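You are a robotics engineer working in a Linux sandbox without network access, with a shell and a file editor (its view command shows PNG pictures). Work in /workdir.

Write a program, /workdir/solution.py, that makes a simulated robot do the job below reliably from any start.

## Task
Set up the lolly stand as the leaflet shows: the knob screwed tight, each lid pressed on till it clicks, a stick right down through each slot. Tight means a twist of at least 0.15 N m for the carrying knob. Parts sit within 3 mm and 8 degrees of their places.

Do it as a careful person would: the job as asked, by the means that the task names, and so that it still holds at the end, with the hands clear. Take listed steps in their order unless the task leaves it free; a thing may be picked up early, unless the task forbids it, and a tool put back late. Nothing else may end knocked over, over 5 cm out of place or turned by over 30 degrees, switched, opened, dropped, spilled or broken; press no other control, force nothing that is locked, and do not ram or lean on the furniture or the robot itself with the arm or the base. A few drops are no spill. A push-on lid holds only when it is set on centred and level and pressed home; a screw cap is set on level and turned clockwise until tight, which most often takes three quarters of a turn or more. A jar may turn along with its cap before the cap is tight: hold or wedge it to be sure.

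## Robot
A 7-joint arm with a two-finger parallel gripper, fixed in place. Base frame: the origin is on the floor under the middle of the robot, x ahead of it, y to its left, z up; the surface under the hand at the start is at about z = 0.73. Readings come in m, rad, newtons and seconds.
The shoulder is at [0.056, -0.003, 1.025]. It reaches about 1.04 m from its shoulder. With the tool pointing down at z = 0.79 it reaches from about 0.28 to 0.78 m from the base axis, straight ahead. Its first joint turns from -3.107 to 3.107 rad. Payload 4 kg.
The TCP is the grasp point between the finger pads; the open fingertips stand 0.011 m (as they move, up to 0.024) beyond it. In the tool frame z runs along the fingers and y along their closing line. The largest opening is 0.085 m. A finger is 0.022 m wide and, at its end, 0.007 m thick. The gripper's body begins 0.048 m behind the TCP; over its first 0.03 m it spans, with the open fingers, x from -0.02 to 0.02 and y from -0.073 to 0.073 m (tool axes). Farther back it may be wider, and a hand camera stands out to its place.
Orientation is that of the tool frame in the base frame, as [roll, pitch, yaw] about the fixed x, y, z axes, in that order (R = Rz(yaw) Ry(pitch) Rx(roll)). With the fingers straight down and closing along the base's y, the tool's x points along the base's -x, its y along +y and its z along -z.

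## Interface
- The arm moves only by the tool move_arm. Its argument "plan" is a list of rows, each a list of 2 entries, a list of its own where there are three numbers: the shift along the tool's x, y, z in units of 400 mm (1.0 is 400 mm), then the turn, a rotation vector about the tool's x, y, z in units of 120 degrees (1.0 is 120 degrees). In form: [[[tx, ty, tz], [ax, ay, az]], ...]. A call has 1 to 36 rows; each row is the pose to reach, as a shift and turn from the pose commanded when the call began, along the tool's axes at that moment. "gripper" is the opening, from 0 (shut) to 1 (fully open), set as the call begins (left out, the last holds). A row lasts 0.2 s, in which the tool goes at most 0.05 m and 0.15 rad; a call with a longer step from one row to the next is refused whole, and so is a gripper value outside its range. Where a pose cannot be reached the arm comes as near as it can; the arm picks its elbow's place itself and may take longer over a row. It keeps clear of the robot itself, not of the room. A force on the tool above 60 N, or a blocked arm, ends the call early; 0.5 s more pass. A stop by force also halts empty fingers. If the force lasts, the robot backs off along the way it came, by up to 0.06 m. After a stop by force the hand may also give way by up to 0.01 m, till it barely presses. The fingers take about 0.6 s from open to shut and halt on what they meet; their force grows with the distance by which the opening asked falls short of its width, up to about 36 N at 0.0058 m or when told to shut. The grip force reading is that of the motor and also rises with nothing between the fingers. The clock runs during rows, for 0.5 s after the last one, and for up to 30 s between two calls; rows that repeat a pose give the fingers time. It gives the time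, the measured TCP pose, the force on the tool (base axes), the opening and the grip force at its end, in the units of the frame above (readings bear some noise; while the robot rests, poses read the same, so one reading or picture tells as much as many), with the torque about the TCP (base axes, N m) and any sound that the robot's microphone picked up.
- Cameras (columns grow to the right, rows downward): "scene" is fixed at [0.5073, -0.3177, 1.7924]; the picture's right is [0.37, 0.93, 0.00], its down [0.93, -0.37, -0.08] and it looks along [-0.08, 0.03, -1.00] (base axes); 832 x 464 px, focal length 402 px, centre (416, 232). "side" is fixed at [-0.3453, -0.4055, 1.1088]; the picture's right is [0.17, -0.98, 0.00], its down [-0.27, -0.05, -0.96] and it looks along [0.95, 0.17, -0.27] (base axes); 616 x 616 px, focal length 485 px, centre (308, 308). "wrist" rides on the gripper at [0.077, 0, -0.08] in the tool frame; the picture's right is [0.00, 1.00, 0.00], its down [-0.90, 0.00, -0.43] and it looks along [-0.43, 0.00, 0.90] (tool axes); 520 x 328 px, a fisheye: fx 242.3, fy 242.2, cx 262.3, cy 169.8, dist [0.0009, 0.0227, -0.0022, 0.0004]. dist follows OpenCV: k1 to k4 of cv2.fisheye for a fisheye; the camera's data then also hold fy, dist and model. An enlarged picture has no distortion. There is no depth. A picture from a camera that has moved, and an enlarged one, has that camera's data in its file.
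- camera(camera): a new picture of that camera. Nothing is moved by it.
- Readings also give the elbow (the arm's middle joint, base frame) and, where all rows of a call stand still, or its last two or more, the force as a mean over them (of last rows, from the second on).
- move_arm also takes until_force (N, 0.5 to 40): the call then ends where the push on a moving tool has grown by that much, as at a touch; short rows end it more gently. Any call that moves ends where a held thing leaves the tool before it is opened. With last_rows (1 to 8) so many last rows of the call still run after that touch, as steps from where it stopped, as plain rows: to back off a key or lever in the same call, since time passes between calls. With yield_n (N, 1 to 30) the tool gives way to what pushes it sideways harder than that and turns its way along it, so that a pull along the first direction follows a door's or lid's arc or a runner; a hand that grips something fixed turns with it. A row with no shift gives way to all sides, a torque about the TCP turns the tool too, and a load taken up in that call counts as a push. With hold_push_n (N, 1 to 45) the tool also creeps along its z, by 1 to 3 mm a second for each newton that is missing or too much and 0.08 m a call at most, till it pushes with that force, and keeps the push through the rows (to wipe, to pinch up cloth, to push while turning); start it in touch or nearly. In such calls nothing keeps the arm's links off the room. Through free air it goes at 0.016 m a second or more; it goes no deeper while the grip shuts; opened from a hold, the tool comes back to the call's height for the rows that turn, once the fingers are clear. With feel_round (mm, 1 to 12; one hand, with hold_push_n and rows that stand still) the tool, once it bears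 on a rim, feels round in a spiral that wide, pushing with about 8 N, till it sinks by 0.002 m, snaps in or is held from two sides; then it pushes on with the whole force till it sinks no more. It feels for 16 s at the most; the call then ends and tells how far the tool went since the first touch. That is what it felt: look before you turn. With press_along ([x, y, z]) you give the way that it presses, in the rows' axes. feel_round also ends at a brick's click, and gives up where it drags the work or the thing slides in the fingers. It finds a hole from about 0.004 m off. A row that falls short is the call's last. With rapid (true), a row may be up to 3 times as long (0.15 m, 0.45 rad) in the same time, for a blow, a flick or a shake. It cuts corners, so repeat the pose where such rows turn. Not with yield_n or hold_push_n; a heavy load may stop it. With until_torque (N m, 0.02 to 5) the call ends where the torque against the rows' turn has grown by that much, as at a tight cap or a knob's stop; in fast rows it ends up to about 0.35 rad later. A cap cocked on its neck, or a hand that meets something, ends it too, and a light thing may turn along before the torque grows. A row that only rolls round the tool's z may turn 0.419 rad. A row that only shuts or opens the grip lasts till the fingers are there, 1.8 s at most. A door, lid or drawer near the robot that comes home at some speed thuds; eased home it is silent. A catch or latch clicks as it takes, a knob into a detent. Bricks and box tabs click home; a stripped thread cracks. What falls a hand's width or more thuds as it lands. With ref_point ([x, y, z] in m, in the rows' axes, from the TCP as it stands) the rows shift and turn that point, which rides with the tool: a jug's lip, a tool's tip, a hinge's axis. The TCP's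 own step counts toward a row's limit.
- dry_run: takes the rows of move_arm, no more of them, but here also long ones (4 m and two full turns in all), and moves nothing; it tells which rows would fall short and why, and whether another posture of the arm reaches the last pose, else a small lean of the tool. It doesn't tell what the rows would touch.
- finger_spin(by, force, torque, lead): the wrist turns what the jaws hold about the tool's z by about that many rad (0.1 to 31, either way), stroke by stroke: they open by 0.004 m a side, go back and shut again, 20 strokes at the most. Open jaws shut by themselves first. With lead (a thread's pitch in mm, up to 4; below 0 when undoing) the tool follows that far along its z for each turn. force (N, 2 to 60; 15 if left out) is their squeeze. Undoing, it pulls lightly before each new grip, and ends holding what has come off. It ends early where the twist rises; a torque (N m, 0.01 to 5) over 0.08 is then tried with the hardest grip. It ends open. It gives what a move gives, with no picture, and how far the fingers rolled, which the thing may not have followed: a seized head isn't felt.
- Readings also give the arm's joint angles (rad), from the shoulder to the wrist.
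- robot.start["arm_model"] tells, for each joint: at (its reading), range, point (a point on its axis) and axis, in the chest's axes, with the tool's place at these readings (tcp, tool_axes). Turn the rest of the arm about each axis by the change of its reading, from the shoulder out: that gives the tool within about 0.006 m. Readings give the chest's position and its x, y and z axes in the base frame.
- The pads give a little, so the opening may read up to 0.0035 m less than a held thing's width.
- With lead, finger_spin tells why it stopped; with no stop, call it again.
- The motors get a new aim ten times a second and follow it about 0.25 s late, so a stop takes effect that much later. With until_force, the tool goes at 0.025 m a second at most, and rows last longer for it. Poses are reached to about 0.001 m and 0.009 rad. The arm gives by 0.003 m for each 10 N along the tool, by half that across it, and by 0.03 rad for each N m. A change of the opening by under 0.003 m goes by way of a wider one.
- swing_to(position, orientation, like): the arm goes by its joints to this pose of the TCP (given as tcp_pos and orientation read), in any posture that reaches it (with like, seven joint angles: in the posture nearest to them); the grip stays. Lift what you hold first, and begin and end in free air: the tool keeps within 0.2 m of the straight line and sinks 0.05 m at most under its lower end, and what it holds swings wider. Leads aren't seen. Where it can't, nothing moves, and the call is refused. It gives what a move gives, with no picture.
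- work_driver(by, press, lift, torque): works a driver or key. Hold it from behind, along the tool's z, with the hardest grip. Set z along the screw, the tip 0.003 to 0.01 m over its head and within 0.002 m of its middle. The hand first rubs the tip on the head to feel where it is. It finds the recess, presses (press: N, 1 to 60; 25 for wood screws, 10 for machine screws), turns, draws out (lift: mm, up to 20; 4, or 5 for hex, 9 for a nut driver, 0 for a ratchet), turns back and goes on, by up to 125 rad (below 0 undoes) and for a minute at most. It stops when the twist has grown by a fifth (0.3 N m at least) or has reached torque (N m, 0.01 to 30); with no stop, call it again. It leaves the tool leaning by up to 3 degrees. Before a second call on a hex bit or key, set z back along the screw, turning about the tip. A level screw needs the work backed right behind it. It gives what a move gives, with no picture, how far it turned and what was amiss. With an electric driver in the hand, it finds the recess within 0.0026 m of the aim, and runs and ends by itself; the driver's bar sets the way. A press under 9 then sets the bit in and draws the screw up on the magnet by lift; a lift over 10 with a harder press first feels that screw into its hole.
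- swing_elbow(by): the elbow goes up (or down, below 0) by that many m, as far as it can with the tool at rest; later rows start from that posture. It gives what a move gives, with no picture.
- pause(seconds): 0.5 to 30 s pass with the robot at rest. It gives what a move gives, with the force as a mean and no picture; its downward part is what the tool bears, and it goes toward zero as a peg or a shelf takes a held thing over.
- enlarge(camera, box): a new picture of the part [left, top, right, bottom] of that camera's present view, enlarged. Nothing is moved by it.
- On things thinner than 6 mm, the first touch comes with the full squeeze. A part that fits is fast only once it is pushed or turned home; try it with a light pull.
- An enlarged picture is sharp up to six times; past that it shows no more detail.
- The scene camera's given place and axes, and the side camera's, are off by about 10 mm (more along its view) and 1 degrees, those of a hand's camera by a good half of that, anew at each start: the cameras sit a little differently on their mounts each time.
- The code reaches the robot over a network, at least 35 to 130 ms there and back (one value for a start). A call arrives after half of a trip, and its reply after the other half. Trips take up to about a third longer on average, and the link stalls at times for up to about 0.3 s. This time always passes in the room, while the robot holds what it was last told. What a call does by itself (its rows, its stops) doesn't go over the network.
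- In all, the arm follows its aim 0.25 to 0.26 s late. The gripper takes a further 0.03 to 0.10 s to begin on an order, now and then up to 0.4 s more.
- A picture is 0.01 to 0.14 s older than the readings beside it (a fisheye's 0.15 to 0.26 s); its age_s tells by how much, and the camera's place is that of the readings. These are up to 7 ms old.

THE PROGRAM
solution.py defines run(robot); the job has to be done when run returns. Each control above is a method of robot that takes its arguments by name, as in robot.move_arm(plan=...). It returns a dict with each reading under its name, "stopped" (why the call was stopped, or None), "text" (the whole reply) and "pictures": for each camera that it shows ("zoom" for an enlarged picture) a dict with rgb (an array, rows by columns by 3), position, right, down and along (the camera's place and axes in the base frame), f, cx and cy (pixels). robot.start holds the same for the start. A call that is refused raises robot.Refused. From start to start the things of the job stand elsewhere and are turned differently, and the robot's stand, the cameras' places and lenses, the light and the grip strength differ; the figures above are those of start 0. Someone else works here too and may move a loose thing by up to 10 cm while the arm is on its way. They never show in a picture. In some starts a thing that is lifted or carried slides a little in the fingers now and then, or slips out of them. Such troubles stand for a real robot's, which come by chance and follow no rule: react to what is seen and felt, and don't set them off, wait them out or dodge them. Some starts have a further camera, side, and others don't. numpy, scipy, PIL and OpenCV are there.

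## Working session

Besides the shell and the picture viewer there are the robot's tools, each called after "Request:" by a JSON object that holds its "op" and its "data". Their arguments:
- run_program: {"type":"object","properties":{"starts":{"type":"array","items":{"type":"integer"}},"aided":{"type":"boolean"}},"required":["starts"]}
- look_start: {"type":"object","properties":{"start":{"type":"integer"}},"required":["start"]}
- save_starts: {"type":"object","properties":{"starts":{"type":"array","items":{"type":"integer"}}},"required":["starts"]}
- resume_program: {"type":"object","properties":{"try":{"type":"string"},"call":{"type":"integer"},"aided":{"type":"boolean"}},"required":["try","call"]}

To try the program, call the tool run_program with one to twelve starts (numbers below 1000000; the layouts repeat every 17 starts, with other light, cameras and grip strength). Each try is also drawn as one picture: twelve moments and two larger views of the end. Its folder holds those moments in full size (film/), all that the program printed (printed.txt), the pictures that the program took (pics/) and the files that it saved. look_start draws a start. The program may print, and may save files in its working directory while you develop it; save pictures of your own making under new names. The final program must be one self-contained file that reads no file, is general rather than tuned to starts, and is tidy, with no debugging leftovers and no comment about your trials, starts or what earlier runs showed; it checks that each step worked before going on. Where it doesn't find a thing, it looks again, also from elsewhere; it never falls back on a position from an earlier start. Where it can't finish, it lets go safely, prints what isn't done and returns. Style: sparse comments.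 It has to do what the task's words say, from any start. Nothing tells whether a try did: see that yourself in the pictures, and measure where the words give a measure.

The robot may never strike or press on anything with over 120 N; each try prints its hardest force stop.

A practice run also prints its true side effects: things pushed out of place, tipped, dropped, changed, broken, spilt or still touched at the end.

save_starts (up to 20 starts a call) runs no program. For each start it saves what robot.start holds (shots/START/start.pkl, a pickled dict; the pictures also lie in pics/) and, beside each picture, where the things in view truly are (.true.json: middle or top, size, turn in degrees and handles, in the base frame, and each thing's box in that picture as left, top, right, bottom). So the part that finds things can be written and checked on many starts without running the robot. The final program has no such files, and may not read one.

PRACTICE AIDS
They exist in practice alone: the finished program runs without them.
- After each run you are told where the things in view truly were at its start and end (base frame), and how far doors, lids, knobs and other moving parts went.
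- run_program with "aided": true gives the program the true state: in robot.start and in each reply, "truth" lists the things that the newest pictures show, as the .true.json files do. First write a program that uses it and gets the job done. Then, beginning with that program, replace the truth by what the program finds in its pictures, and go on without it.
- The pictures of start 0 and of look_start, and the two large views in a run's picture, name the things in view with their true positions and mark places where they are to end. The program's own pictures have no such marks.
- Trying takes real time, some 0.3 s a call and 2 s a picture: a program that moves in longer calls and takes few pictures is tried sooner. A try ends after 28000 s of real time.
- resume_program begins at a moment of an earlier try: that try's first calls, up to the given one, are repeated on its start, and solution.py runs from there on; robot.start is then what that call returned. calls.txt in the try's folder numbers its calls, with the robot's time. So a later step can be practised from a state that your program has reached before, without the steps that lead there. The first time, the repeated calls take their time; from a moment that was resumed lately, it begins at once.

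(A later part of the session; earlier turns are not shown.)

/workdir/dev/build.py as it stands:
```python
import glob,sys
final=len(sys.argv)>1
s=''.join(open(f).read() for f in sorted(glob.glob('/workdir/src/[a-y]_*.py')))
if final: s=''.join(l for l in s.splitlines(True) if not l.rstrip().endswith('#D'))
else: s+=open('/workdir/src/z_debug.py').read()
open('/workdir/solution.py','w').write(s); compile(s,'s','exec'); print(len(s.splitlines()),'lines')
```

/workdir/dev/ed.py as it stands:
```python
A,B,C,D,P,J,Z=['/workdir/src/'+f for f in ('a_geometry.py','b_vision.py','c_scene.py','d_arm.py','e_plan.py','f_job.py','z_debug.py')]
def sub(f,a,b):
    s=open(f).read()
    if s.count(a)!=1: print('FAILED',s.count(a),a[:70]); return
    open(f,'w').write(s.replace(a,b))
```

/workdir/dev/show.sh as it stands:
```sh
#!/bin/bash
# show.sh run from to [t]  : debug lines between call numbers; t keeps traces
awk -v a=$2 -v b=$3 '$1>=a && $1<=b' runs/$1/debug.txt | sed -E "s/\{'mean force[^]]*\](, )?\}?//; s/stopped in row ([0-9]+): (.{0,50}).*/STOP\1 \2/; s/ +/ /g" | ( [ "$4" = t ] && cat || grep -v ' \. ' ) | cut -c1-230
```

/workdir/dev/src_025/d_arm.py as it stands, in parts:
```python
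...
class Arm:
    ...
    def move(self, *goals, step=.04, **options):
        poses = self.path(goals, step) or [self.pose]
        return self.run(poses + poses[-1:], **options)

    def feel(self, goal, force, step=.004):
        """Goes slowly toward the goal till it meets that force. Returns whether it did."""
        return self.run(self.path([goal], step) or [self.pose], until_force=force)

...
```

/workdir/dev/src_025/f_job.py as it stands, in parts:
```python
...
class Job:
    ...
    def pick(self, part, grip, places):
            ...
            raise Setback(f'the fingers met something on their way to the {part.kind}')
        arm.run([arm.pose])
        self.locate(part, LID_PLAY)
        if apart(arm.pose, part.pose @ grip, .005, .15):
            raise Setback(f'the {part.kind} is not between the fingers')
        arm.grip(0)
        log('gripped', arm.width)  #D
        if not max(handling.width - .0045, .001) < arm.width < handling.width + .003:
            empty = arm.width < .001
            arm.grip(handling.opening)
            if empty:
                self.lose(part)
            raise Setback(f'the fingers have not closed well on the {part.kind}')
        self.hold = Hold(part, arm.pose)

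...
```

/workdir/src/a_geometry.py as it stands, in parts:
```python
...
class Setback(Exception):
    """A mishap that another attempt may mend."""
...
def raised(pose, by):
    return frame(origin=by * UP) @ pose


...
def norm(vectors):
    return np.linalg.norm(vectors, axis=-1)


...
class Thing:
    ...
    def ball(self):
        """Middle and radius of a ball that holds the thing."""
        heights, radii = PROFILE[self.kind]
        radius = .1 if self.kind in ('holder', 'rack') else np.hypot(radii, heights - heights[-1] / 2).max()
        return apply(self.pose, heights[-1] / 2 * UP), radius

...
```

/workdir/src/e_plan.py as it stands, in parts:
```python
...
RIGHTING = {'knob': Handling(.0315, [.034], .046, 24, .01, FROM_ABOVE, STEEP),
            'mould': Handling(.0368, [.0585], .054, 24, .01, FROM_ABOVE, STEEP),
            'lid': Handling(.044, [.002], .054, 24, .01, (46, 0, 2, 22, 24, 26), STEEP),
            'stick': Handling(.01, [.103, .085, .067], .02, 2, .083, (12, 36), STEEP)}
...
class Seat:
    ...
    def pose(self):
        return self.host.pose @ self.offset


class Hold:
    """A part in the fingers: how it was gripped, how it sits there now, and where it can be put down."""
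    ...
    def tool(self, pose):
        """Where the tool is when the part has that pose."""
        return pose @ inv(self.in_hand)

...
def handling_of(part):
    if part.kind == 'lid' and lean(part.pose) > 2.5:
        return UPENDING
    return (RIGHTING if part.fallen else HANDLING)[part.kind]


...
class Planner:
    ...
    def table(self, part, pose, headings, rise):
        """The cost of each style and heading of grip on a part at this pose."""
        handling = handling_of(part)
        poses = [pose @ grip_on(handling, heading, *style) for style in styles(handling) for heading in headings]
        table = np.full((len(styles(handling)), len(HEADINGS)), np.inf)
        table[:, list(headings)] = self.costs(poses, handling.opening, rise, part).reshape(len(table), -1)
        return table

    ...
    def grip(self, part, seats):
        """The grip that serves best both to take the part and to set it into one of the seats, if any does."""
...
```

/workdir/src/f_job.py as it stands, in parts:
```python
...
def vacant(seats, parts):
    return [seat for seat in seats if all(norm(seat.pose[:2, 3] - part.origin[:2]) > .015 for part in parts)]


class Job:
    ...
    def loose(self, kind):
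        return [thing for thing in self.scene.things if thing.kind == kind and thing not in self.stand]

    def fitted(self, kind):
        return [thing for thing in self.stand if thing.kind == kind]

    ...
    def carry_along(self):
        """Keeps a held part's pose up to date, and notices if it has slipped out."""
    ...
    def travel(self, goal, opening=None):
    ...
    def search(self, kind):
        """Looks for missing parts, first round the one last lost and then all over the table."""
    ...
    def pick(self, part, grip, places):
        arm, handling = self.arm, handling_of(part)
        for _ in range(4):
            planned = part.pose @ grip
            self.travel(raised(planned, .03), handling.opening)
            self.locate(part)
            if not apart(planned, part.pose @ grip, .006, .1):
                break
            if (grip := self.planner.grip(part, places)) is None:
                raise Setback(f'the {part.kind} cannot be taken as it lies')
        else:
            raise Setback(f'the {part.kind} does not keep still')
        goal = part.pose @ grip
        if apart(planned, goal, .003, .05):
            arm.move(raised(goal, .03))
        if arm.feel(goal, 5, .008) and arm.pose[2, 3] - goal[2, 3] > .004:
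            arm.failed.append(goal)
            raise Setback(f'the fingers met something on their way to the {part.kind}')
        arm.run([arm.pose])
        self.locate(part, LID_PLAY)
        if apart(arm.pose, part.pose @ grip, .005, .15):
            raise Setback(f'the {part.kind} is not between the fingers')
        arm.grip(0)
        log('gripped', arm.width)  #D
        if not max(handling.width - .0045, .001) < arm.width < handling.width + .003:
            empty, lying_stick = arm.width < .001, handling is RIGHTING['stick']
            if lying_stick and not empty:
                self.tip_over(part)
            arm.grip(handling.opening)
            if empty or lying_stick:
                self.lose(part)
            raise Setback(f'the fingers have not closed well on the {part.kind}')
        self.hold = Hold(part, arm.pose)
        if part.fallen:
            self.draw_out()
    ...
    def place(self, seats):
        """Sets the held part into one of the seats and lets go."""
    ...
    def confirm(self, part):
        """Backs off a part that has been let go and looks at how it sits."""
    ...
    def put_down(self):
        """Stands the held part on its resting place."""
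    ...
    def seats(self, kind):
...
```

```bash
cd /workdir && dev/show.sh 027_start38 430 456 t | cut -c1-190; echo; grep -E ' j \[' runs/023_start66/debug.txt | python -c "
import sys,re
for l in sys.stdin:
    J=[float(x) for x in re.search(r' j \[([^\]]*)\]',l).group(1).split()]
    if J[5]<0 or abs(J[4])>1.3: print(re.sub(' +',' ',l)[:150])
"
```

```text
430 945.1 . 5 {'until_force': 5} [ 0.7183 -0.0877 0.7557] d [0.4 0.3 0.4] F [-0.2, 0.2, 1.9] M -0.01 w 0.0195 j [-0.4 1.2 -0.6 0.8 0.5 1.2 1.5] 
431 945.9 . 1 {} [ 0.7183 -0.0878 0.7557] d [0.4 0.2 0.4] F [-0.5, 0.7, 2.3] M -0.02 w 0.0195 j [-0.4 1.2 -0.6 0.8 0.5 1.2 1.5] 
432 945.9 located stick share 0.98 shift [-0.3 0.2 -0. ] turn [ 0. 0. -0.]
432 945.9 vs truth stick [-0.8 0.8 1.4] yaw -0.0 tilt 90.0 90
433 947.6 . 4 {'gripper': 0.0} [ 0.7184 -0.0875 0.7558] d [0.1 0.6 0.3] F [0.7, -0.4, 2.5] M 0.02 w 0.01 j [-0.4 1.2 -0.6 0.8 0.5 1.2 1.5] 
433 947.6 gripped 0.01
433 947.6 under 0.0116
434 948.8 . 3 {'until_force': 5} [ 0.7256 -0.096 0.7557] d [-0.2 0.9 -1.8] F [-0.4, 0.4, 0.9] M -0.01 w 0.01 j [-0.4 1.3 -0.6 0.8 0.5 1.2 1.5] 
434 948.8 seat costs [1.3487 1.2296 1.4476 1.4171 1.309 1.2341 1.2296 1.3065 1.1985 1.1984 1.3041]
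435 951.3 . 6 {} [ 0.7262 -0.0963 0.9121] d [ 0.4 0.6 -0.9] F [0.3, 0.6, -0.2] M 0.0 w 0.01 j [-0.4 1.1 -0.7 0.5 0.4 1.6 1.6] 
436 955.3 . 17 {} [0.4397 0.2214 0.802 ] d [ 3.2 2.1 -3.5] F [0.6, -0.7, -1.2] M 0.0 w 0.01 j [ 0.1 0.7 -0.5 2. 0.5 0.5 0.4] 
437 957.2 . elbow [ 0.0509 -0.0893 -0.0207] [0.4397 0.2215 0.8021] d [ 3.2 2.2 -3.4] F [0.6, -0.3, -0.3] M 0.0 w 0.01 j [ 0.3 0.6 -0.2 2. -0. 0.5 0.9] {'out of reach, approached as far as th
438 957.2 vs truth stick [0.2 0.3 0.2] yaw -0.3 tilt 90.1 88
439 960.7 . 15 {'until_force': 3} [0.4326 0.2178 0.7557] d [-3.9 -1.5 8.2] F [-0.6, -1.1, 0.8] M -0.04 w 0.01 j [ 0.3 0.7 -0.2 2. 0. 0.3 0.8] STOP14 the force on the tool changed by as much 
440 962.2 . 4 {'gripper': 0.23529411764705882} [0.4324 0.2187 0.7559] d [-0.2 0.9 0.2] F [0.5, -0.4, -0.8] M -0.01 w 0.0205 j [ 0.3 0.7 -0.2 2. 0. 0.3 0.8] 
441 963.6 . 4 {} [0.4335 0.2183 0.7962] d [0.9 0.5 0.5] F [-0.3, 0.4, -0.2] M 0.0 w 0.0205 j [ 0.3 0.6 -0.2 2. -0. 0.4 0.8] 
441 963.6 grip stick [0.4572 0.2944 0.7324] style [ 0.103 -0.82 ] heading 1.3014 cost 3.3762
442 967.3 . 13 {'gripper': 0.23529411764705882} [0.4285 0.1882 0.7859] d [1. 1.1 0.9] F [-0.2, 0.3, -0.4] M -0.01 w 0.0205 j [-0.7 1.1 -0.9 2.3 -0.1 -0.1 1.6] 
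443 971.9 . elbow [-0.014 -0.2162 -0.0885] [0.4285 0.188 0.7858] d [1. 0.9 0.8] F [0.8, -0.2, 0.2] M -0.03 w 0.0205 j [-0.2 0.8 -0.3 2.3 1.4 -0.6 -0. ] {'out of reach, approached as far as t
444 971.9 located stick share 1.00 shift [-4.3 -1.4 -0. ] turn [-0. 0. 0.2]
444 971.9 vs truth stick [-0.2 -0. 1.4] yaw -0.3 tilt 90.0 90
445 973.2 . 3 {} [0.4234 0.1848 0.7846] d [-0.1 -0.7 -0.4] F [-0.9, 0.5, -0.6] M 0.05 w 0.0205 j [-0.3 0.8 -0.3 2.3 1.4 -0.6 -0. ] 
446 975.3 . 5 {'until_force': 5} [0.4236 0.1852 0.7549] d [ 0.1 -0.3 -0.1] F [-0.3, -0.6, 0.6] M 0.02 w 0.0205 j [-0.2 0.9 -0.2 2.3 1.3 -0.6 0.1] STOP5 the force on the tool changed by as mu
447 976.1 . 1 {} [0.4236 0.1853 0.7549] d [-0. 0.1 0. ] F [0.0, 0.3, -0.4] M 0.0 w 0.0205 j [-0.2 0.9 -0.2 2.3 1.3 -0.6 0.1] 
448 976.1 located stick share 1.00 shift [ 0. -0.1 0. ] turn [ 0. -0. 0.]
448 976.1 vs truth stick [-0.2 -0.2 1.4] yaw -0.3 tilt 90.0 90
449 978.0 . 4 {'gripper': 0.0} [0.4236 0.1853 0.7551] d [-0. 0.4 -0.3] F [0.6, 0.6, 0.5] M 0.0 w 0.0101 j [-0.2 0.9 -0.2 2.3 1.3 -0.6 0.1] 
449 978.0 gripped 0.0101
449 978.0 seat costs [1.3514]
450 980.3 . 8 {} [0.4235 0.1858 0.9708] d [-0.1 0.9 -0.4] F [-0.8, -0.3, 0.1] M 0.04 w 0.0101 j [-0.1 0.2 -0.1 2.2 2.1 -0.9 -1. ] 
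451 983.9 . 15 {} [0.5922 0.0742 0.9706] d [-0.1 0.7 -0.6] F [0.3, -0.3, -0.3] M 0.0 w 0.0101 j [ 1.1 1. 1.2 1.3 3.1 -1.2 -1.5] 
452 984.8 . elbow [-0.0693 0.1631 -0.0879] [0.5922 0.0741 0.9706] d [-0.1 0.6 -0.6] F [-0.9, -0.4, 0.5] M 0.01 w 0.0101 j [ 1.1 1. 1.2 1.3 3.1 -1.2 -1.5] {'out of reach, approached as far as
453 984.8 vs truth stick [-0.5 0.1 -0.1] yaw -0.3 tilt 0.3 180
453 984.8 wood 0.006 1.0
453 984.8 stand share 0.67 shift [-1. 1. -0.] turn [-0. -0. 0.]
453 984.8 host lid share 0.92 shift [ 0.2 -0.1 -0. ] turn [ 0. -0. -0.]
454 988.8 . 8 {'until_force': 4} [0.5911 0.0739 0.9468] d [-0.4 -0.5 2.6] F [-0.5, -0.6, 0.5] M 0.03 w 0.0101 j [ 1.1 1.1 1.4 1.4 2.8 -1.2 -1.4] {'the forearm leant on something, up to 22 N'
455 990.0 . 3 {} [0.5927 0.0734 0.9481] d [ 1.2 -1. 3.9] F [-0.2, 0.7, 0.4] M -0.01 w 0.0101 j [ 1.1 1.1 1.4 1.4 2.8 -1.2 -1.3] 'the forearm leant on something, up to 57 N': '', 'hardest pre
456 991.7 . 3 {} [0.5936 0.0749 0.9475] d [2.1 0.5 3.3] F [-0.4, 1.0, -0.3] M 0.03 w 0.0101 j [ 1.1 1.1 1.3 1.4 2.9 -1.2 -1.4] STOP2 the arm was blocked (forearm on something outside)
456 991.7 SETBACK STOP2 the arm was blocked (forearm on something outside)

304 737.0 . 23 {'gripper': 0.6352941176470588} [0.4502 0.2718 0.7858] d [-0.5 -0.3 0.2] F [1.1, -0.1, -1.1] M -0.03 w 0.054 j [ 0.3 0.8 -0.6 2.2 -1.2 
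305 738.6 . elbow [ 0.09 -0.0961 -0.0296] [0.4505 0.2714 0.7856] d [-0.2 -0.7 0. ] F [-0.3, -0.2, 0.0] M 0.01 w 0.054 j [ 0.5 0.7 -0.2 2.2 -1. -0.4 0.
307 740.9 . 5 {'until_force': 5} [0.4511 0.2718 0.7551] d [ 0.4 -0. -0.5] F [-0.5, 0.0, 0.5] M 0.0 w 0.054 j [ 0.5 0.8 -0.3 2.2 -0.9 -0.5 0.6] 

308 741.7 . 1 {} [0.4511 0.2717 0.7551] d [ 0.4 -0.1 -0.5] F [-0.1, 1.5, 0.8] M -0.01 w 0.054 j [ 0.5 0.8 -0.3 2.2 -0.9 -0.5 0.6] {'mean force': [0.39
310 743.5 . 4 {'gripper': 0.0} [0.4511 0.2717 0.7553] d [-0.2 -0.5 0. ] F [0.1, -0.1, -0.1] M -0.01 w 0.0437 j [ 0.5 0.8 -0.3 2.2 -0.9 -0.5 0.6] {'mea
311 746.2 . 6 {} [0.4513 0.2717 0.8877] d [ 0. -0.5 -1.6] F [0.4, -0.4, 0.2] M -0.01 w 0.0437 j [ 0.6 0.4 -0.2 2.1 -2.1 -0.3 1.7] {'mean force': [0.0,
312 748.8 . 10 {} [0.6044 0.1795 0.8734] d [-1.3 -0. 1.6] F [0.0, 0.2, -0.8] M 0.01 w 0.0437 j [ 0.4 0.6 -0.1 1.7 -2.3 -0.6 1.6] {'mean force': [0.22,
314 752.6 . 9 {'until_force': 4} [0.608 0.1773 0.8438] d [ 0.8 -0.4 -1. ] F [-0.5, 0.1, -0.1] M 0.01 w 0.0437 j [ 0.5 0.7 -0.1 1.7 -2.3 -0.6 1.5] 

315 753.8 . 3 {} [0.6075 0.178 0.8451] d [0.3 0.3 0.3] F [0.2, 0.1, -0.7] M 0.0 w 0.0437 j [ 0.5 0.7 -0.1 1.7 -2.3 -0.6 1.5] {'mean force': [0.1, 0.04
316 754.9 . 3 {} [0.6074 0.1777 0.8449] d [ 0.2 -0. 0.1] F [-0.3, 0.8, -0.8] M -0.03 w 0.0437 j [ 0.5 0.7 -0.1 1.7 -2.3 -0.6 1.5] {'mean force': [0.03
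317 756.9 . 8 {'until_force': 4} [0.6073 0.1778 0.8286] d [0.1 0.1 8.3] F [0.0, 0.1, 0.8] M 0.02 w 0.0437 j [ 0.5 0.7 -0. 1.8 -2.2 -0.5 1.5] stopped i
318 758.4 . 4 {'gripper': 0.6352941176470588} [0.6064 0.1771 0.8283] d [-0.9 -0.7 -0.3] F [0.0, -0.8, 0.3] M -0.04 w 0.0537 j [ 0.5 0.7 -0. 1.8 -2.2 -
319 759.6 . 3 {} [0.6074 0.1771 0.8643] d [ 0.1 -0.7 0.7] F [0.8, 0.0, 0.3] M 0.0 w 0.0537 j [ 0.4 0.6 -0.1 1.7 -2.3 -0.6 1.6] {'mean force': [-0.63, 
321 761.9 . 7 {} [0.6076 0.1782 1.0292] d [ 0.4 0.8 -0.5] F [0.1, -0.1, 0.3] M 0.0 w 0.0537 j [ 0.3 0.4 -0.3 1.5 -2.5 -1. 1.9] {'mean force': [-0.49, 
```

```bash
cd /workdir && for d in runs/026* runs/027*; do echo "== $d  SLID:$(grep -c SLID $d/debug.txt) $(grep -E 'TEST DROP|DROPPED|gripped 0.0(09|1)|swung|held thing left' $d/debug.txt | sed -E 's/ +/ /g; s/^ //' | awk '{ if ($3==".") print $1"@"$2":left("$4")"; else print $1"@"$2":"$3}' | tr '\n' ' ' | cut -c1-520)"; done
```

```text
== runs/026_start34  SLID:3 474@1063.8:TEST 478@1068.2:DROPPED 
== runs/026_start36  SLID:0 31@71.3:DROPPED 32@72.1:left(4) 386@869.5:TEST 390@874.3:DROPPED 
== runs/026_start37  SLID:0 310@727.3:TEST 314@733.3:DROPPED 
== runs/026_start38  SLID:0 342@798.4:TEST 346@803.0:DROPPED 
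== runs/026_start40  SLID:1 134@428.1:left(16) 134@428.1:SETBACK 135@428.1:DROPPED 300@711.1:left(13) 300@711.1:SETBACK 301@711.1:DROPPED 392@897.5:TEST 396@904.0:DROPPED 
== runs/026_start41  SLID:0 291@713.6:TEST 295@718.6:DROPPED 
== runs/026_start43  SLID:1 346@773.4:TEST 350@778.5:DROPPED 
== runs/026_start45  SLID:0 301@700.8:TEST 305@705.4:DROPPED 
== runs/027_start34  SLID:1 315@735.0:left(6) 315@735.0:SETBACK 316@735.0:DROPPED 355@798.1:TEST 359@803.1:DROPPED 
== runs/027_start36  SLID:0 365@837.1:TEST 369@842.1:DROPPED 408@910.7:TEST 412@915.6:DROPPED 
== runs/027_start37  SLID:0 289@698.2:TEST 290@700.2:left(9) 290@700.2:SETBACK 291@700.2:DROPPED 316@740.6:left(6) 316@740.6:SETBACK 317@740.6:DROPPED 391@861.7:TEST 395@866.9:DROPPED 501@1054.8:gripped 503@1060.2:left(17) 503@1060.2:SETBACK 504@1060.2:DROPPED 522@1099.2:gripped 536@1128.9:gripped 
== runs/027_start38  SLID:0 293@713.5:TEST 297@718.5:DROPPED 320@756.0:gripped 407@905.9:TEST 411@910.7:DROPPED 433@947.6:gripped 449@978.0:gripped 478@1043.2:gripped 480@1048.0:left(swing) 481@1048.0:DROPPED 515@1110.1:gripped 
== runs/027_start40  SLID:0 317@737.9:TEST 321@743.4:DROPPED 
== runs/027_start41  SLID:0 323@771.1:TEST 327@778.4:DROPPED 426@969.2:gripped 428@972.9:left(36) 428@972.9:SETBACK 429@972.9:DROPPED 609@1319.5:gripped 646@1392.9:TEST 650@1398.0:DROPPED 
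== runs/027_start43  SLID:0 310@725.3:TEST 314@730.7:DROPPED 406@896.5:gripped 420@929.0:gripped 422@933.3:left(15) 422@933.3:SETBACK 423@933.3:DROPPED 447@996.1:gripped 469@1045.6:TEST 473@1050.9:DROPPED 497@1089.2:gripped 
== runs/027_start45  SLID:0 304@715.0:TEST 308@720.7:DROPPED 445@975.1:TEST 449@980.4:DROPPED 
```

```bash
cd /workdir && dev/show.sh 027_start41 418 430 t | cut -c1-200; dev/show.sh 027_start43 418 424 t | cut -c1-200; dev/show.sh 027_start37 499 505 t | cut -c1-200
```

```text
418 953.3 . 9 {} [0.6727 0.1569 0.8998] d [-0.4 2.6 -1.3] F [0.0, 0.5, -0.9] M 0.02 w 0.085 j [ 0.3 0.6 0. 1.8 -0.1 0.2 0.1] 
419 953.3 fallen stick 0.8436 0.0
419 953.3 stick [0.6513 0.0356 0.7337] [0.99 0.99 0.99 0.99 0.99 1. 1. 0.99 1. 0.73 0.99 1. 0.75 0.5 ]
419 953.3 grip stick [0.6501 0.0926 0.7337] style [ 0.103 -0.97 ] heading 1.5928 cost 16.764
420 961.9 . 17 {'gripper': 0.23529411764705882} [ 0.6526 -0.0168 0.7862] d [ 0.2 -1.6 0.5] F [0.1, -0.3, 0.4] M -0.01 w 0.0199 j [-0.6 1.3 -0.9 1.1 0.2 1.2 1.7] 
421 964.1 . elbow [-0.0431 -0.1303 -0.0594] [ 0.6527 -0.0167 0.7864] d [ 0.3 -1.5 0.7] F [0.4, -0.6, -0.5] M 0.03 w 0.0199 j [-0.4 1.1 -0.3 1.1 -0.4 1.2 2.1] {'out of reach, approached as far as the a
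422 964.1 located stick share 1.00 shift [ 0.1 -0.2 -0. ] turn [-0. -0. -0.2]
422 964.1 vs truth stick [ 0.3 -1.5 1.9] yaw 0.1 tilt 90.9 90
423 966.4 . 5 {'until_force': 5} [ 0.6532 -0.0128 0.7561] d [0.9 2.6 0.4] F [0.6, 0.3, 1.3] M -0.04 w 0.0199 j [-0.4 1.2 -0.3 1.1 -0.4 1.1 2.1] 
424 967.2 . 1 {} [ 0.6532 -0.0128 0.7561] d [0.9 2.6 0.4] F [-0.4, 0.9, 2.4] M 0.01 w 0.0199 j [-0.4 1.2 -0.3 1.1 -0.4 1.1 2.1] 
425 967.2 located stick share 0.96 shift [ 0.3 0.1 -0. ] turn [-0. -0. -0.]
425 967.2 vs truth stick [ 0.6 -1.5 1.9] yaw 0.1 tilt 90.9 90
426 969.2 . 4 {'gripper': 0.0} [ 0.6531 -0.0132 0.7562] d [-0.1 0.1 0.1] F [0.1, -0.3, 3.4] M 0.0 w 0.0102 j [-0.4 1.2 -0.3 1.1 -0.4 1.1 2.1] 
426 969.2 gripped 0.0102
426 969.2 seat costs [2.4938 inf inf inf]
426 969.2 unbend
427 971.5 . 8 {} [ 0.6526 -0.014 0.9634] d [-0.6 -0.7 -1.2] F [0.4, 1.1, 0.4] M -0.04 w 0.0102 j [-0.4 0.9 -0.3 0.9 -0.4 1.5 1.9] 
428 972.9 . 36 {} [ 0.6523 -0.0112 0.9629] d [ 17.9 -180. -1.7] F [1.1, 3.3, 1.4] M -0.02 w 0.0001 j [-0.3 0.8 -0.2 1. -0.2 1.4 1.8] STOP4 the held thing left the tool; the commanded pose i
428 972.9 SETBACK STOP4 the held thing left the tool; the commanded pose i
429 972.9 DROPPED [0.6505 0.0925 0.7337] [([0.666, 0.035, 0.731], 90)]
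430 974.3 . 3 {} [ 0.6517 -0.0138 1.0026] d [-0.6 -2.6 -0.3] F [-0.5, 0.8, -0.1] M -0.01 w 0.0001 j [-0.3 0.8 -0.2 0.9 -0.2 1.5 1.7] 
430 974.3 grip stick [0.6505 0.0925 0.7337] style [ 0.103 -0.97 ] heading 1.5897 cost 16.8553
418 927.2 . 1 {} [0.36 0.2618 0.7554] d [0.1 0. 0. ] F [0.1, -0.1, 0.6] M 0.03 w 0.0199 j [ 0.1 1. -0.3 1.8 -0.5 0.9 2.5] 
419 927.2 located stick share 1.00 shift [-0.1 -0.1 0. ] turn [ 0. 0. -0.]
419 927.2 vs truth stick [-0.2 -0. -0.4] yaw -0.4 tilt 90.0 90
420 929.0 . 4 {'gripper': 0.0} [0.3601 0.2618 0.7555] d [0.3 0.4 0.2] F [0.7, 0.4, 0.4] M 0.01 w 0.0098 j [ 0.1 1. -0.3 1.8 -0.5 0.9 2.5] 
420 929.0 gripped 0.0098
420 929.0 seat costs [1.2905 1.2828]
421 931.2 . 8 {} [0.3584 0.2612 0.9689] d [-1.4 -0.2 0. ] F [-0.1, -0.4, 0.1] M 0.01 w 0.0098 j [ 0. 0.6 -0.3 1.7 -0.5 1.3 2.3] 
422 933.3 . 15 {} [0.4519 0.2152 0.9679] d [-96.6 49.2 -1. ] F [0.1, 0.2, 0.4] M 0.02 w 0.0 j [ 0.4 0.4 -0.1 1.6 0.1 1.1 1.7] STOP8 the held thing left the tool; the commanded pose i
422 933.3 SETBACK STOP8 the held thing left the tool; the commanded pose i
423 933.3 DROPPED [0.2767 0.3354 0.7306] [([0.67, 0.467, 0.731], 90)]
424 934.7 . 4 {} [0.4524 0.2156 1.0085] d [0.5 0.4 0.6] F [0.2, -0.9, 0.0] M 0.04 w 0.0 j [ 0.4 0.4 -0.1 1.5 0.1 1.2 1.7] 
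424 934.7 grip stick [0.2767 0.3354 0.7306] style [ 0.103 -0.67 ] heading 2.4011 cost 4.0046
499 1052.8 . 1 {} [ 0.6434 -0.0727 0.7565] d [-0.7 -2.3 2. ] F [0.8, 0.3, 3.8] M 0.03 w 0.0201 j [-0.1 1.2 0.4 0.8 -0.7 1.6 -0.5] 
500 1052.8 located stick share 0.93 shift [-0.1 0.5 0. ] turn [ 0. 0. -0.]
500 1052.8 vs truth stick [-0.3 1.8 -0.3] yaw -0.6 tilt 90.0 90
501 1054.8 . 4 {'gripper': 0.0} [ 0.6431 -0.0736 0.7568] d [-0.6 -1.5 0. ] F [0.1, -0.3, 5.1] M 0.02 w 0.0098 j [-0.1 1.2 0.4 0.8 -0.7 1.6 -0.5] 
501 1054.8 gripped 0.0098
501 1054.8 seat costs [3.4828]
502 1057.0 . 8 {} [ 0.6388 -0.0733 0.9606] d [-2.8 -1.8 -2.4] F [-0.4, 0.3, -0.3] M 0.01 w 0.0098 j [-0.2 1. 0.4 0.6 -0.6 1.9 -0.7] 
503 1060.2 . 17 {} [0.612 0.0629 0.9589] d [ 6.6 -34.8 -4.1] F [-1.5, 4.2, -0.8] M -0.13 w 0.0 j [ 1.1 0.8 1. 1.6 0.1 0.8 -1.4] STOP14 the held thing left the tool; the commanded pose i
503 1060.2 SETBACK STOP14 the held thing left the tool; the commanded pose i
504 1060.2 DROPPED [0.5901 0.0185 0.7307] [([0.688, 0.009, 0.731], 90)]
505 1061.7 . 4 {} [0.6115 0.057 0.999 ] d [-0.5 -5.9 0.1] F [-0.2, 0.4, -0.7] M 0.01 w 0.0 j [ 1.1 0.8 1.1 1.5 0.1 0.9 -1.3] 
505 1061.7 grip stick [0.5901 0.0185 0.7307] style [ 0.103 -1.12 ] heading 2.1181 cost 15.8484
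```

```bash
cd /workdir && cat > dev/b_carry.py <<'E'
def body(job):
    arm = job.arm
    def truth():
        return [(t['centre'], t['tilt']) for t in job.robot.camera(camera='scene')['truth'] if t['name'] == 'lolly stick' and t['centre'][2] > .83 or t['name'] == 'lolly stick' and t['centre'][2] < .75]
    part = [t for t in job.loose('stick') if t.fallen][0]
    arm.grip(OPEN); print('w', arm.width, arm.reply['grasp_force'], arm.reply['ft_force'])
    job.hold = Hold(part, arm.pose)
    try:
        job.place(vacant(job.seats('stick'), job.fitted('stick'))); job.confirm(part); print('placed')
    except Setback as s: print(s)
    print(truth())
OPEN = .008
E
python dev/resume.py 027_start41 425 dev/b_carry.py
```

```text
1796 lines
```

Request:
{"op": "resume_program", "data": {"try": "027_start41", "call": 425, "aided": true}}

```text
start 41: the program ran to its end; ended at 993 s after 11 calls; force stops 0; side effects: none; picture: runs/029_start41/film.png
truly, at the start (base frame, m): lolly stand base middle [0.682, 0.216, 0.777], turned -96.0 degrees; ring holder middle [0.73, 0.448, 0.741], turned -59.0 degrees; lolly mould middle [0.556, 0.093, 0.767], turned 172.0 degrees; lolly stick middle [0.725, 0.061, 0.795], turned 0.0 degrees; lolly mould middle [0.651, 0.03, 0.767], turned 115.0 degrees; lolly stick middle [0.725, 0.029, 0.795], turned 0.0 degrees; lolly mould middle [0.453, 0.129, 0.767], turned 177.0 degrees; lolly stick middle [0.725, -0.005, 0.795], turned 0.0 degrees; lolly mould middle [0.421, 0.259, 0.767], turned 118.0 degrees; lolly stick middle [0.725, -0.035, 0.795], turned 0.0 degrees; lolly mould middle [0.548, -0.09, 0.767], turned -75.0 degrees; lolly stick middle [0.725, -0.069, 0.795], turned 0.0 degrees; lolly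 mould middle [0.632, -0.081, 0.767], turned -119.0 degrees; lolly stick middle [0.725, -0.099, 0.795], turned 0.0 degrees; carrying knob middle [0.497, 0.25, 0.759], turned -175.0 degrees; mould lid middle [0.378, 0.509, 0.741], turned -31.0 degrees
truly, at the end (base frame, m): lolly stand base middle [0.682, 0.217, 0.777], turned -96.0 degrees; ring holder middle [0.682, 0.217, 0.798], turned -97.0 degrees; lolly mould middle [0.74, 0.24, 0.776], turned -173.0 degrees; lolly mould middle [0.626, 0.192, 0.776], turned 129.0 degrees; lolly stick middle [0.632, 0.253, 0.799], turned 23.0 degrees; lolly mould middle [0.632, 0.253, 0.776], turned 126.0 degrees; lolly stick middle [0.674, 0.154, 0.799], turned 23.0 degrees; lolly mould middle [0.69, 0.278, 0.776], turned 134.0 degrees; lolly stick middle [0.725, -0.035, 0.795], turned 0.0 degrees; lolly mould middle [0.732, 0.179, 0.776], turned -67.0 degrees; lolly stick middle [0.725, -0.067, 0.795], turned 0.0 degrees; lolly mould middle [0.675, 0.154, 0.776], turned -159.0 degrees; lolly stick middle [0.626, 0.192, 0.799], turned -157.0 degrees; carrying knob middle [0.682, 0.217, 0.838], turned 165.0 degrees; mould lid middle [0.69, 0.278, 0.814], turned 22.0 degrees; mould lid middle [0.732, 0.179, 0.814], turned 24.0 degrees
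w 0.0101 16.0 [0.3, 0.6, 2.2]
placed
[]
```

```bash
cd /workdir && sed -i 's/^OPEN = .*/OPEN = 0/' dev/b_carry.py && python dev/resume.py 027_start41 425 dev/b_carry.py
```

```text
1796 lines
```

Request:
{"op": "resume_program", "data": {"try": "027_start41", "call": 425, "aided": true}}

```text
start 41: the program ran to its end; ended at 997 s after 14 calls; force stops 0; side effects: none; picture: runs/030_start41/film.png
truly, at the start (base frame, m): lolly stand base middle [0.682, 0.216, 0.777], turned -96.0 degrees; ring holder middle [0.73, 0.448, 0.741], turned -59.0 degrees; lolly mould middle [0.556, 0.093, 0.767], turned 172.0 degrees; lolly stick middle [0.725, 0.061, 0.795], turned 0.0 degrees; lolly mould middle [0.651, 0.03, 0.767], turned 115.0 degrees; lolly stick middle [0.725, 0.029, 0.795], turned 0.0 degrees; lolly mould middle [0.453, 0.129, 0.767], turned 177.0 degrees; lolly stick middle [0.725, -0.005, 0.795], turned 0.0 degrees; lolly mould middle [0.421, 0.259, 0.767], turned 118.0 degrees; lolly stick middle [0.725, -0.035, 0.795], turned 0.0 degrees; lolly mould middle [0.548, -0.09, 0.767], turned -75.0 degrees; lolly stick middle [0.725, -0.069, 0.795], turned 0.0 degrees; lolly mould middle [0.632, -0.081, 0.767], turned -119.0 degrees; lolly stick middle [0.725, -0.099, 0.795], turned 0.0 degrees; carrying knob middle [0.497, 0.25, 0.759], turned -175.0 degrees; mould lid middle [0.378, 0.509, 0.741], turned -31.0 degrees
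truly, at the end (base frame, m): lolly stand base middle [0.682, 0.217, 0.777], turned -96.0 degrees; ring holder middle [0.682, 0.217, 0.798], turned -97.0 degrees; lolly mould middle [0.74, 0.24, 0.776], turned -173.0 degrees; lolly mould middle [0.626, 0.192, 0.776], turned 129.0 degrees; lolly stick middle [0.632, 0.253, 0.799], turned 23.0 degrees; lolly mould middle [0.632, 0.253, 0.776], turned 126.0 degrees; lolly stick middle [0.675, 0.155, 0.799], turned 20.0 degrees; lolly mould middle [0.69, 0.278, 0.776], turned 134.0 degrees; lolly stick middle [0.725, -0.035, 0.795], turned 0.0 degrees; lolly mould middle [0.732, 0.179, 0.776], turned -67.0 degrees; lolly stick middle [0.725, -0.067, 0.795], turned 0.0 degrees; lolly mould middle [0.676, 0.155, 0.776], turned -162.0 degrees; lolly stick middle [0.626, 0.192, 0.799], turned -157.0 degrees; carrying knob middle [0.682, 0.217, 0.838], turned 165.0 degrees; mould lid middle [0.69, 0.278, 0.814], turned 22.0 degrees; mould lid middle [0.732, 0.179, 0.814], turned 24.0 degrees
w 0.0096 29.9 [0.2, 0.1, 2.5]
placed
[]
```

```bash
cd /workdir && cat > dev/b_carry2.py <<'E'
def body(job):
    arm = job.arm
    part = [t for t in job.loose('stick') if t.fallen][0]
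    def truth():
        c = [t for t in job.robot.camera(camera='wrist')['truth'] if t['name'] == 'lolly stick']
        t = min(c, key=lambda t: norm(t['centre'] - part.ball()[0]))
        return np.round(arm.pose[:3,:3].T @ (t['centre'] - part.ball()[0]) * 1e3, 1)
    arm.grip(OPEN); print('w', arm.width, arm.reply['grasp_force'], arm.reply['ft_force'])
    job.hold = hold = Hold(part, arm.pose)
    home = raised(arm.pose, .1)
    seat, by = job.planner.seat(hold, vacant(job.seats('stick'), job.fitted('stick')))
    try:
        for k in range(5):
            job.travel(raised(hold.tool(seat.pose @ by), .12)); print(k, 'there', arm.width, truth())
            job.travel(home); print(k, 'back', arm.width, truth())
    except Setback as s: print(s)
OPEN = 0
E
python dev/resume.py 027_start41 425 dev/b_carry2.py
```

```text
1796 lines
```

Request:
{"op": "resume_program", "data": {"try": "027_start41", "call": 425, "aided": true}}

```text
start 41: the program ran to its end; ended at 1074 s after 36 calls; force stops 0; side effects: lolly stick is still touched; picture: runs/031_start41/film.png
truly, at the start (base frame, m): lolly stand base middle [0.682, 0.216, 0.777], turned -96.0 degrees; ring holder middle [0.73, 0.448, 0.741], turned -59.0 degrees; lolly mould middle [0.556, 0.093, 0.767], turned 172.0 degrees; lolly stick middle [0.725, 0.061, 0.795], turned 0.0 degrees; lolly mould middle [0.651, 0.03, 0.767], turned 115.0 degrees; lolly stick middle [0.725, 0.029, 0.795], turned 0.0 degrees; lolly mould middle [0.453, 0.129, 0.767], turned 177.0 degrees; lolly stick middle [0.725, -0.005, 0.795], turned 0.0 degrees; lolly mould middle [0.421, 0.259, 0.767], turned 118.0 degrees; lolly stick middle [0.725, -0.035, 0.795], turned 0.0 degrees; lolly mould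 middle [0.548, -0.09, 0.767], turned -75.0 degrees; lolly stick middle [0.725, -0.069, 0.795], turned 0.0 degrees; lolly mould middle [0.632, -0.081, 0.767], turned -119.0 degrees; lolly stick middle [0.725, -0.099, 0.795], turned 0.0 degrees; carrying knob middle [0.497, 0.25, 0.759], turned -175.0 degrees; mould lid middle [0.378, 0.509, 0.741], turned -31.0 degrees
truly, at the end (base frame, m): lolly stand base middle [0.682, 0.217, 0.777], turned -96.0 degrees; ring holder middle [0.682, 0.217, 0.798], turned -97.0 degrees; lolly mould middle [0.74, 0.24, 0.776], turned -173.0 degrees; lolly stick middle [0.725, 0.061, 0.795], turned 0.0 degrees; lolly mould middle [0.626, 0.192, 0.776], turned 129.0 degrees; lolly stick middle [0.632, 0.253, 0.799], turned 23.0 degrees; lolly mould middle [0.632, 0.253, 0.776], turned 126.0 degrees; lolly stick middle [0.674, 0.154, 0.799], turned 23.0 degrees; lolly mould middle [0.69, 0.278, 0.776], turned 134.0 degrees; lolly stick middle [0.725, -0.035, 0.795], turned 0.0 degrees; lolly mould middle [0.732, 0.179, 0.776], turned -67.0 degrees; lolly stick middle [0.725, -0.067, 0.795], turned 0.0 degrees; lolly mould middle [0.674, 0.154, 0.776], turned -159.0 degrees; lolly stick middle [0.653, 0.036, 0.83], turned 1.0 degrees; carrying knob middle [0.682, 0.217, 0.838], turned 165.0 degrees; mould lid middle [0.69, 0.278, 0.814], turned 22.0 degrees
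w 0.0096 29.9 [0.2, 0.1, 2.5]
0 there 0.0096 [ 1.9 -0.1  2.7]
0 back 0.0096 [-2.6 -0.7  2.9]
1 there 0.0096 [ 1.1 -0.1  2.1]
1 back 0.0096 [-0.7 -0.7  1.9]
2 there 0.0096 [2.2 1.2 2.2]
2 back 0.0096 [-1.   0.3  4.1]
3 there 0.0096 [ 1.9 -0.1  2.7]
3 back 0.0096 [-1.6  1.3  4.9]
4 there 0.0096 [ 1.9 -0.1  2.7]
4 back 0.0096 [-1.3  1.3  2.6]
```

```bash
cd /workdir && python - <<'E'
exec(open('dev/ed.py').read())
sub(J,"""        arm, handling = self.arm, handling_of(part)
        for _ in range(4):""","""        arm, handling = self.arm, handling_of(part)
        lying_stick = handling is RIGHTING['stick']
        for _ in range(4):""")
sub(J,"""        if arm.feel(goal, 5, .008) and arm.pose[2, 3] - goal[2, 3] > .004:""","""        # A lying stick is so thin that the fingers go on till they feel the table.
        deeper = .006 * lying_stick
        if arm.feel(raised(goal, -deeper), 5, .008) and arm.pose[2, 3] - goal[2, 3] > .004:""")
sub(J,"""part.pose @ grip, .005, .15):
            raise Setback(f'the {part.kind} is not between""","""part.pose @ grip, .005 + deeper, .15):
            raise Setback(f'the {part.kind} is not between""")
sub(J,"""            empty, lying_stick = arm.width < .001, handling is RIGHTING['stick']
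""","""            empty = arm.width < .001
""")
E
cat > dev/b_carry3.py <<'E'
def body(job):
    arm = job.arm
    arm.move(raised(arm.pose, .04))
    seats = vacant(job.seats('stick'), job.fitted('stick'))
    for k in range(10):
        try:
            if job.lost: job.search('stick')
            part = [t for t in job.loose('stick') if t.fallen][0]
            job.pick(part, job.planner.grip(part, seats), seats)
            w = arm.width
            if OPEN: arm.grip(OPEN)
            hold = job.hold
            seat, by = job.planner.seat(hold, seats)
            job.travel(raised(hold.tool(seat.pose @ by), .12))
            job.put_down()
            print(k, 'ok', w)
        except Setback as s:
            print(k, s)
            with suppress(Setback): job.carry_along()
            with suppress(Setback): arm.move(raised(arm.pose, .04))
OPEN = 0
E
python dev/resume.py 027_start41 425 dev/b_carry3.py
```

```text
1799 lines
```

Request:
{"op": "resume_program", "data": {"try": "027_start41", "call": 425, "aided": true}}

```text
start 41: the program ran to its end; ended at 1072 s after 44 calls; force stops 0; side effects: none; picture: runs/032_start41/film.png
truly, at the start (base frame, m): lolly stand base middle [0.682, 0.216, 0.777], turned -96.0 degrees; ring holder middle [0.73, 0.448, 0.741], turned -59.0 degrees; lolly mould middle [0.556, 0.093, 0.767], turned 172.0 degrees; lolly stick middle [0.725, 0.061, 0.795], turned 0.0 degrees; lolly mould middle [0.651, 0.03, 0.767], turned 115.0 degrees; lolly stick middle [0.725, 0.029, 0.795], turned 0.0 degrees; lolly mould middle [0.453, 0.129, 0.767], turned 177.0 degrees; lolly stick middle [0.725, -0.005, 0.795], turned 0.0 degrees; lolly mould middle [0.421, 0.259, 0.767], turned 118.0 degrees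; lolly stick middle [0.725, -0.035, 0.795], turned 0.0 degrees; lolly mould middle [0.548, -0.09, 0.767], turned -75.0 degrees; lolly stick middle [0.725, -0.069, 0.795], turned 0.0 degrees; lolly mould middle [0.632, -0.081, 0.767], turned -119.0 degrees; lolly stick middle [0.725, -0.099, 0.795], turned 0.0 degrees; carrying knob middle [0.497, 0.25, 0.759], turned -175.0 degrees; mould lid middle [0.378, 0.509, 0.741], turned -31.0 degrees
truly, at the end (base frame, m): lolly stand base middle [0.682, 0.217, 0.777], turned -96.0 degrees; ring holder middle [0.682, 0.217, 0.798], turned -97.0 degrees; lolly mould middle [0.74, 0.24, 0.776], turned -173.0 degrees; lolly stick middle [0.725, 0.061, 0.795], turned 0.0 degrees; lolly mould middle [0.626, 0.192, 0.776], turned 129.0 degrees; lolly stick middle [0.632, 0.253, 0.799], turned 23.0 degrees; lolly mould middle [0.632, 0.253, 0.776], turned 126.0 degrees; lolly stick middle [0.674, 0.154, 0.799], turned 23.0 degrees; lolly mould middle [0.69, 0.278, 0.776], turned 134.0 degrees; lolly stick middle [0.725, -0.035, 0.795], turned 0.0 degrees; lolly mould middle [0.732, 0.179, 0.776], turned -67.0 degrees; lolly stick middle [0.725, -0.067, 0.795], turned 0.0 degrees; lolly mould middle [0.674, 0.154, 0.776], turned -159.0 degrees; lolly stick middle [0.662, 0.062, 0.731], turned 169.0 degrees; carrying knob middle [0.682, 0.217, 0.838], turned 165.0 degrees; mould lid middle [0.69, 0.278, 0.814], turned 22.0 degrees
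0 ok 0.0102
1 ok 0.0097
2 stopped in row 36: the held thing left the tool; the commanded pose is now the measured one
)
    ~~~~~~~~^^^^^^^^^^^^^^^^^^^^^^^^^^^^^^^^^^^^^^^^^^^^
  File "solution.py", line 1409, in pick
    planned = part.pose @ grip
              ~~~~~~~~~~^~~~~~
ValueError: matmul: Input operand 1 does not have enough dimensions (has 0, gufunc core with signature (n?,k),(k,m?)->(n?,m?) requires 1)
```

```bash
cd /workdir && dev/show.sh 032_start41 1 44 t | cut -c1-200 | grep -v 'vs truth\|located' | head -70
```

```text
 1 968.8 . 4 {} [ 0.6522 -0.0127 0.7957] d [-0.9 0.2 -0.4] F [0.6, 0.3, -0.7] M 0.01 w 0.0197 j [-0.4 1.1 -0.3 1.1 -0.4 1.2 2.1] 
 1 968.8 grip stick [0.6502 0.0924 0.7337] style [ 0.103 -0.97 ] heading 1.5901 cost 12.8977
 2 971.7 . 9 {'gripper': 0.23529411764705882} [ 0.6528 -0.0156 0.7847] d [ 0.5 -0.2 -1. ] F [-0.5, -0.3, 0.5] M -0.03 w 0.0197 j [-0.4 1.1 -0.3 1.1 -0.4 1.2 2.1] 
 4 974.3 . 6 {'until_force': 5} [ 0.6517 -0.015 0.756 ] d [-0.9 0.2 6.3] F [0.2, 0.3, 0.7] M 0.01 w 0.0197 j [-0.4 1.2 -0.3 1.1 -0.4 1.1 2.1] STOP6 the force on the tool changed by as much as was as
 5 975.1 . 1 {} [ 0.6519 -0.015 0.756 ] d [ 0.2 -0. 0. ] F [-0.7, 0.2, -0.5] M 0.02 w 0.0197 j [-0.4 1.2 -0.3 1.1 -0.4 1.1 2.1] 
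 7 976.9 . 4 {'gripper': 0.0} [ 0.6519 -0.015 0.7561] d [ 0.3 0.2 -0.2] F [-0.2, 0.0, 0.9] M -0.02 w 0.0102 j [-0.4 1.2 -0.3 1.1 -0.4 1.1 2.1] 
 7 976.9 gripped 0.0102
 7 976.9 seat costs [2.6351 inf inf inf]
 7 976.9 unbend
 8 979.2 . 8 {} [ 0.6524 -0.0159 0.9695] d [ 0.8 -0.7 -1. ] F [0.6, 0.3, -0.8] M 0.01 w 0.0102 j [-0.4 0.9 -0.3 0.9 -0.4 1.5 1.9] 
 9 987.1 . 36 {} [0.6346 0.1685 0.9713] d [ 0.1 -0. 0.8] F [-0.6, -0.1, -0.1] M -0.02 w 0.0102 j [ 0. 1. 0.2 0.8 -0.9 1.8 -1. ] 
 10 988.3 . 3 {} [0.6346 0.169 0.9714] d [0.1 0.5 0.9] F [0.4, 0.1, 0.3] M -0.01 w 0.0102 j [-0. 1.1 0.2 0.7 -1. 1.9 -1. ] 
 10 988.3 unbend
 11 996.2 . 36 {} [ 0.6532 -0.0149 0.9701] d [ 0.8 0.3 -0.4] F [0.5, 0.4, -0.9] M 0.02 w 0.0102 j [-0.4 0.8 -0.2 0.9 -0.3 1.5 1.8] 
 12 998.6 . 9 {} [ 0.6524 -0.0141 0.8044] d [ 0. 1.1 -1.9] F [-0.3, -0.2, 0.0] M -0.01 w 0.0102 j [-0.4 1.1 -0.3 1.1 -0.4 1.2 2. ] 
 14 1002.5 . 16 {'until_force': 3} [ 0.6526 -0.0143 0.7561] d [0.2 0.9 7.8] F [0.0, 0.0, 1.0] M 0.02 w 0.0102 j [-0.4 1.2 -0.3 1.1 -0.4 1.1 2.1] STOP16 the force on the tool changed by as much as was 
 15 1004.1 . 4 {'gripper': 0.23529411764705882} [ 0.6527 -0.0143 0.7561] d [0.1 0. 0. ] F [-0.4, 0.8, 0.2] M 0.01 w 0.0196 j [-0.4 1.2 -0.3 1.1 -0.4 1.1 2.1] 
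 16 1005.5 . 4 {} [ 0.6528 -0.0136 0.7971] d [0.2 0.7 1. ] F [-0.1, 0.4, 0.0] M 0.01 w 0.0196 j [-0.4 1.1 -0.3 1.1 -0.4 1.2 2. ] 
 16 1005.5 grip stick [0.6501 0.0926 0.7337] style [ 0.103 -0.97 ] heading 1.5896 cost 10.9701
 17 1008.3 . 9 {'gripper': 0.23529411764705882} [ 0.6516 -0.0153 0.7859] d [-0.5 -0.1 0.2] F [0.0, -0.2, 0.2] M 0.0 w 0.0196 j [-0.4 1.1 -0.3 1.1 -0.4 1.2 2.1] 
 19 1010.8 . 6 {'until_force': 5} [ 0.6531 -0.014 0.7558] d [0.2 0.8 6.1] F [-0.4, 0.0, 1.4] M 0.0 w 0.0196 j [-0.4 1.2 -0.3 1.1 -0.4 1.1 2.1] STOP6 the force on the tool changed by as much as was as
 20 1011.6 . 1 {} [ 0.6531 -0.014 0.7559] d [0. 0. 0.1] F [0.3, -0.4, 0.3] M 0.03 w 0.0196 j [-0.4 1.2 -0.3 1.1 -0.4 1.1 2.1] 
 22 1013.4 . 4 {'gripper': 0.0} [ 0.6532 -0.0141 0.7563] d [0.3 0.5 0.2] F [0.3, 0.4, 1.0] M 0.01 w 0.0097 j [-0.4 1.2 -0.3 1.1 -0.4 1.1 2.1] 
 22 1013.4 gripped 0.0097
 22 1013.4 seat costs [2.5541 inf inf inf]
 22 1013.4 unbend
 23 1015.9 . 8 {} [ 0.651 -0.016 0.9692] d [-1.9 -1.4 -0.9] F [1.1, 0.0, 0.0] M -0.04 w 0.0102 j [-0.4 0.9 -0.3 0.9 -0.3 1.5 1.9] 
 24 1023.7 . 36 {} [0.6331 0.1691 0.9705] d [-1.5 0.3 0.4] F [0.4, -0.1, 0.7] M -0.02 w 0.0095 j [-0. 1. 0.2 0.8 -0.9 1.8 -1. ] 
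 25 1024.9 . 3 {} [0.6336 0.1695 0.9695] d [-1. 0.7 -0.6] F [1.2, 0.2, 0.7] M -0.01 w 0.0095 j [-0.1 1.1 0.1 0.7 -1. 1.9 -1. ] 
 25 1024.9 unbend
 26 1032.8 . 36 {} [ 0.6532 -0.0129 0.9691] d [ 0.5 1.7 -1. ] F [0.7, 0.1, -0.8] M 0.01 w 0.0101 j [-0.4 0.8 -0.3 1. -0.3 1.5 1.8] 
 27 1035.2 . 9 {} [ 0.6505 -0.0154 0.8054] d [-2.2 -0.8 -0.7] F [0.2, -0.4, -0.6] M 0.0 w 0.0101 j [-0.4 1.1 -0.3 1.1 -0.3 1.2 2. ] 
 29 1038.9 . 16 {'until_force': 3} [ 0.6549 -0.0116 0.7564] d [2.2 3. 8.3] F [0.4, 0.5, 0.8] M 0.0 w 0.0101 j [-0.4 1.2 -0.3 1.1 -0.3 1.1 2.1] STOP15 the force on the tool changed by as much as was as
 30 1040.5 . 4 {'gripper': 0.23529411764705882} [ 0.6563 -0.0117 0.7565] d [ 1.4 -0.1 0.1] F [-0.1, -0.3, -0.3] M 0.02 w 0.0202 j [-0.4 1.2 -0.3 1.1 -0.3 1.1 2.1] 
 31 1042.0 . 4 {} [ 0.6537 -0.0124 0.7963] d [-1.2 -0.8 -0.1] F [0.2, -0.3, -0.1] M -0.03 w 0.0202 j [-0.5 1.1 -0.3 1.1 -0.3 1.2 2. ] 
 31 1042.0 grip stick [0.6512 0.0928 0.7337] style [ 0.103 -0.97 ] heading 1.5834 cost 14.823
 32 1044.8 . 9 {'gripper': 0.23529411764705882} [ 0.6517 -0.0147 0.7857] d [-0.9 0.4 0. ] F [-0.1, 0.2, 1.1] M -0.04 w 0.0202 j [-0.5 1.1 -0.3 1.1 -0.3 1.1 2. ] 
 34 1046.2 . 3 {} [ 0.6562 -0.0126 0.7857] d [ 0.9 -0.1 0. ] F [-0.1, -0.3, 0.3] M -0.03 w 0.0202 j [-0.4 1.1 -0.3 1.1 -0.3 1.2 2. ] 
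 35 1048.5 . 6 {'until_force': 5} [ 0.6555 -0.0129 0.7559] d [ 0.2 -0.4 6.2] F [-0.6, 0.1, 1.1] M -0.01 w 0.0202 j [-0.4 1.2 -0.3 1.1 -0.3 1.1 2.1] STOP6 the force on the tool changed by as much as wa
 36 1049.3 . 1 {} [ 0.6557 -0.0127 0.7559] d [0.2 0.2 0. ] F [-0.4, 0.2, 0.1] M 0.02 w 0.0202 j [-0.4 1.2 -0.3 1.1 -0.3 1.1 2.1] 
 38 1051.2 . 4 {'gripper': 0.0} [ 0.656 -0.0127 0.7566] d [0.2 0.5 0.3] F [0.2, -0.2, 1.4] M 0.01 w 0.0094 j [-0.4 1.2 -0.3 1.1 -0.3 1.1 2.1] 
 38 1051.2 gripped 0.0094
 38 1051.2 seat costs [2.6345 inf inf inf]
 38 1051.2 unbend
 39 1053.4 . 8 {} [ 0.6569 -0.0133 0.9716] d [ 1.1 -0.1 0.2] F [-0.4, -1.0, 0.3] M -0.02 w 0.0097 j [-0.4 0.9 -0.4 0.9 -0.3 1.5 1.8] 
 40 1061.3 . 36 {} [0.6347 0.1689 0.9717] d [0.1 0.3 0.3] F [0.5, 0.7, 0.4] M 0.01 w 0.0097 j [-0. 1. 0.1 0.8 -0.9 1.8 -1.1] 
 41 1062.5 . 3 {} [0.6344 0.1684 0.9712] d [-0.2 -0.2 -0.2] F [-0.3, 0.1, -0.6] M 0.0 w 0.0097 j [-0.1 1.1 0.1 0.7 -0.9 1.9 -1. ] 
 41 1062.5 unbend
 42 1070.3 . 36 {} [ 0.6553 -0.0164 0.9697] d [-0.1 -3.2 -1.7] F [0.2, -1.6, -0.3] M 0.05 w 0.0 j [-0.3 0.8 -0.2 1. -0.1 1.4 1.7] STOP36 the held thing left the tool; the commanded pose i
 43 1070.3 DROPPED [0.6523 0.0954 0.7337] [([0.662, 0.062, 0.731], 90)]
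 44 1071.8 . 4 {} [ 0.6553 -0.0115 1.0096] d [ 0. 4.9 -0.1] F [0.8, 1.0, -0.7] M 0.0 w 0.0 j [-0.2 0.8 -0.2 0.9 -0.1 1.5 1.7] 
 44 1071.8 grip stick [0.6523 0.0954 0.7337] style [0.103 0.37 ] heading 0.0275 cost inf
 44 1071.8 Traceback (most recent call last):
 44 1071.8 cpu 2.6923
```

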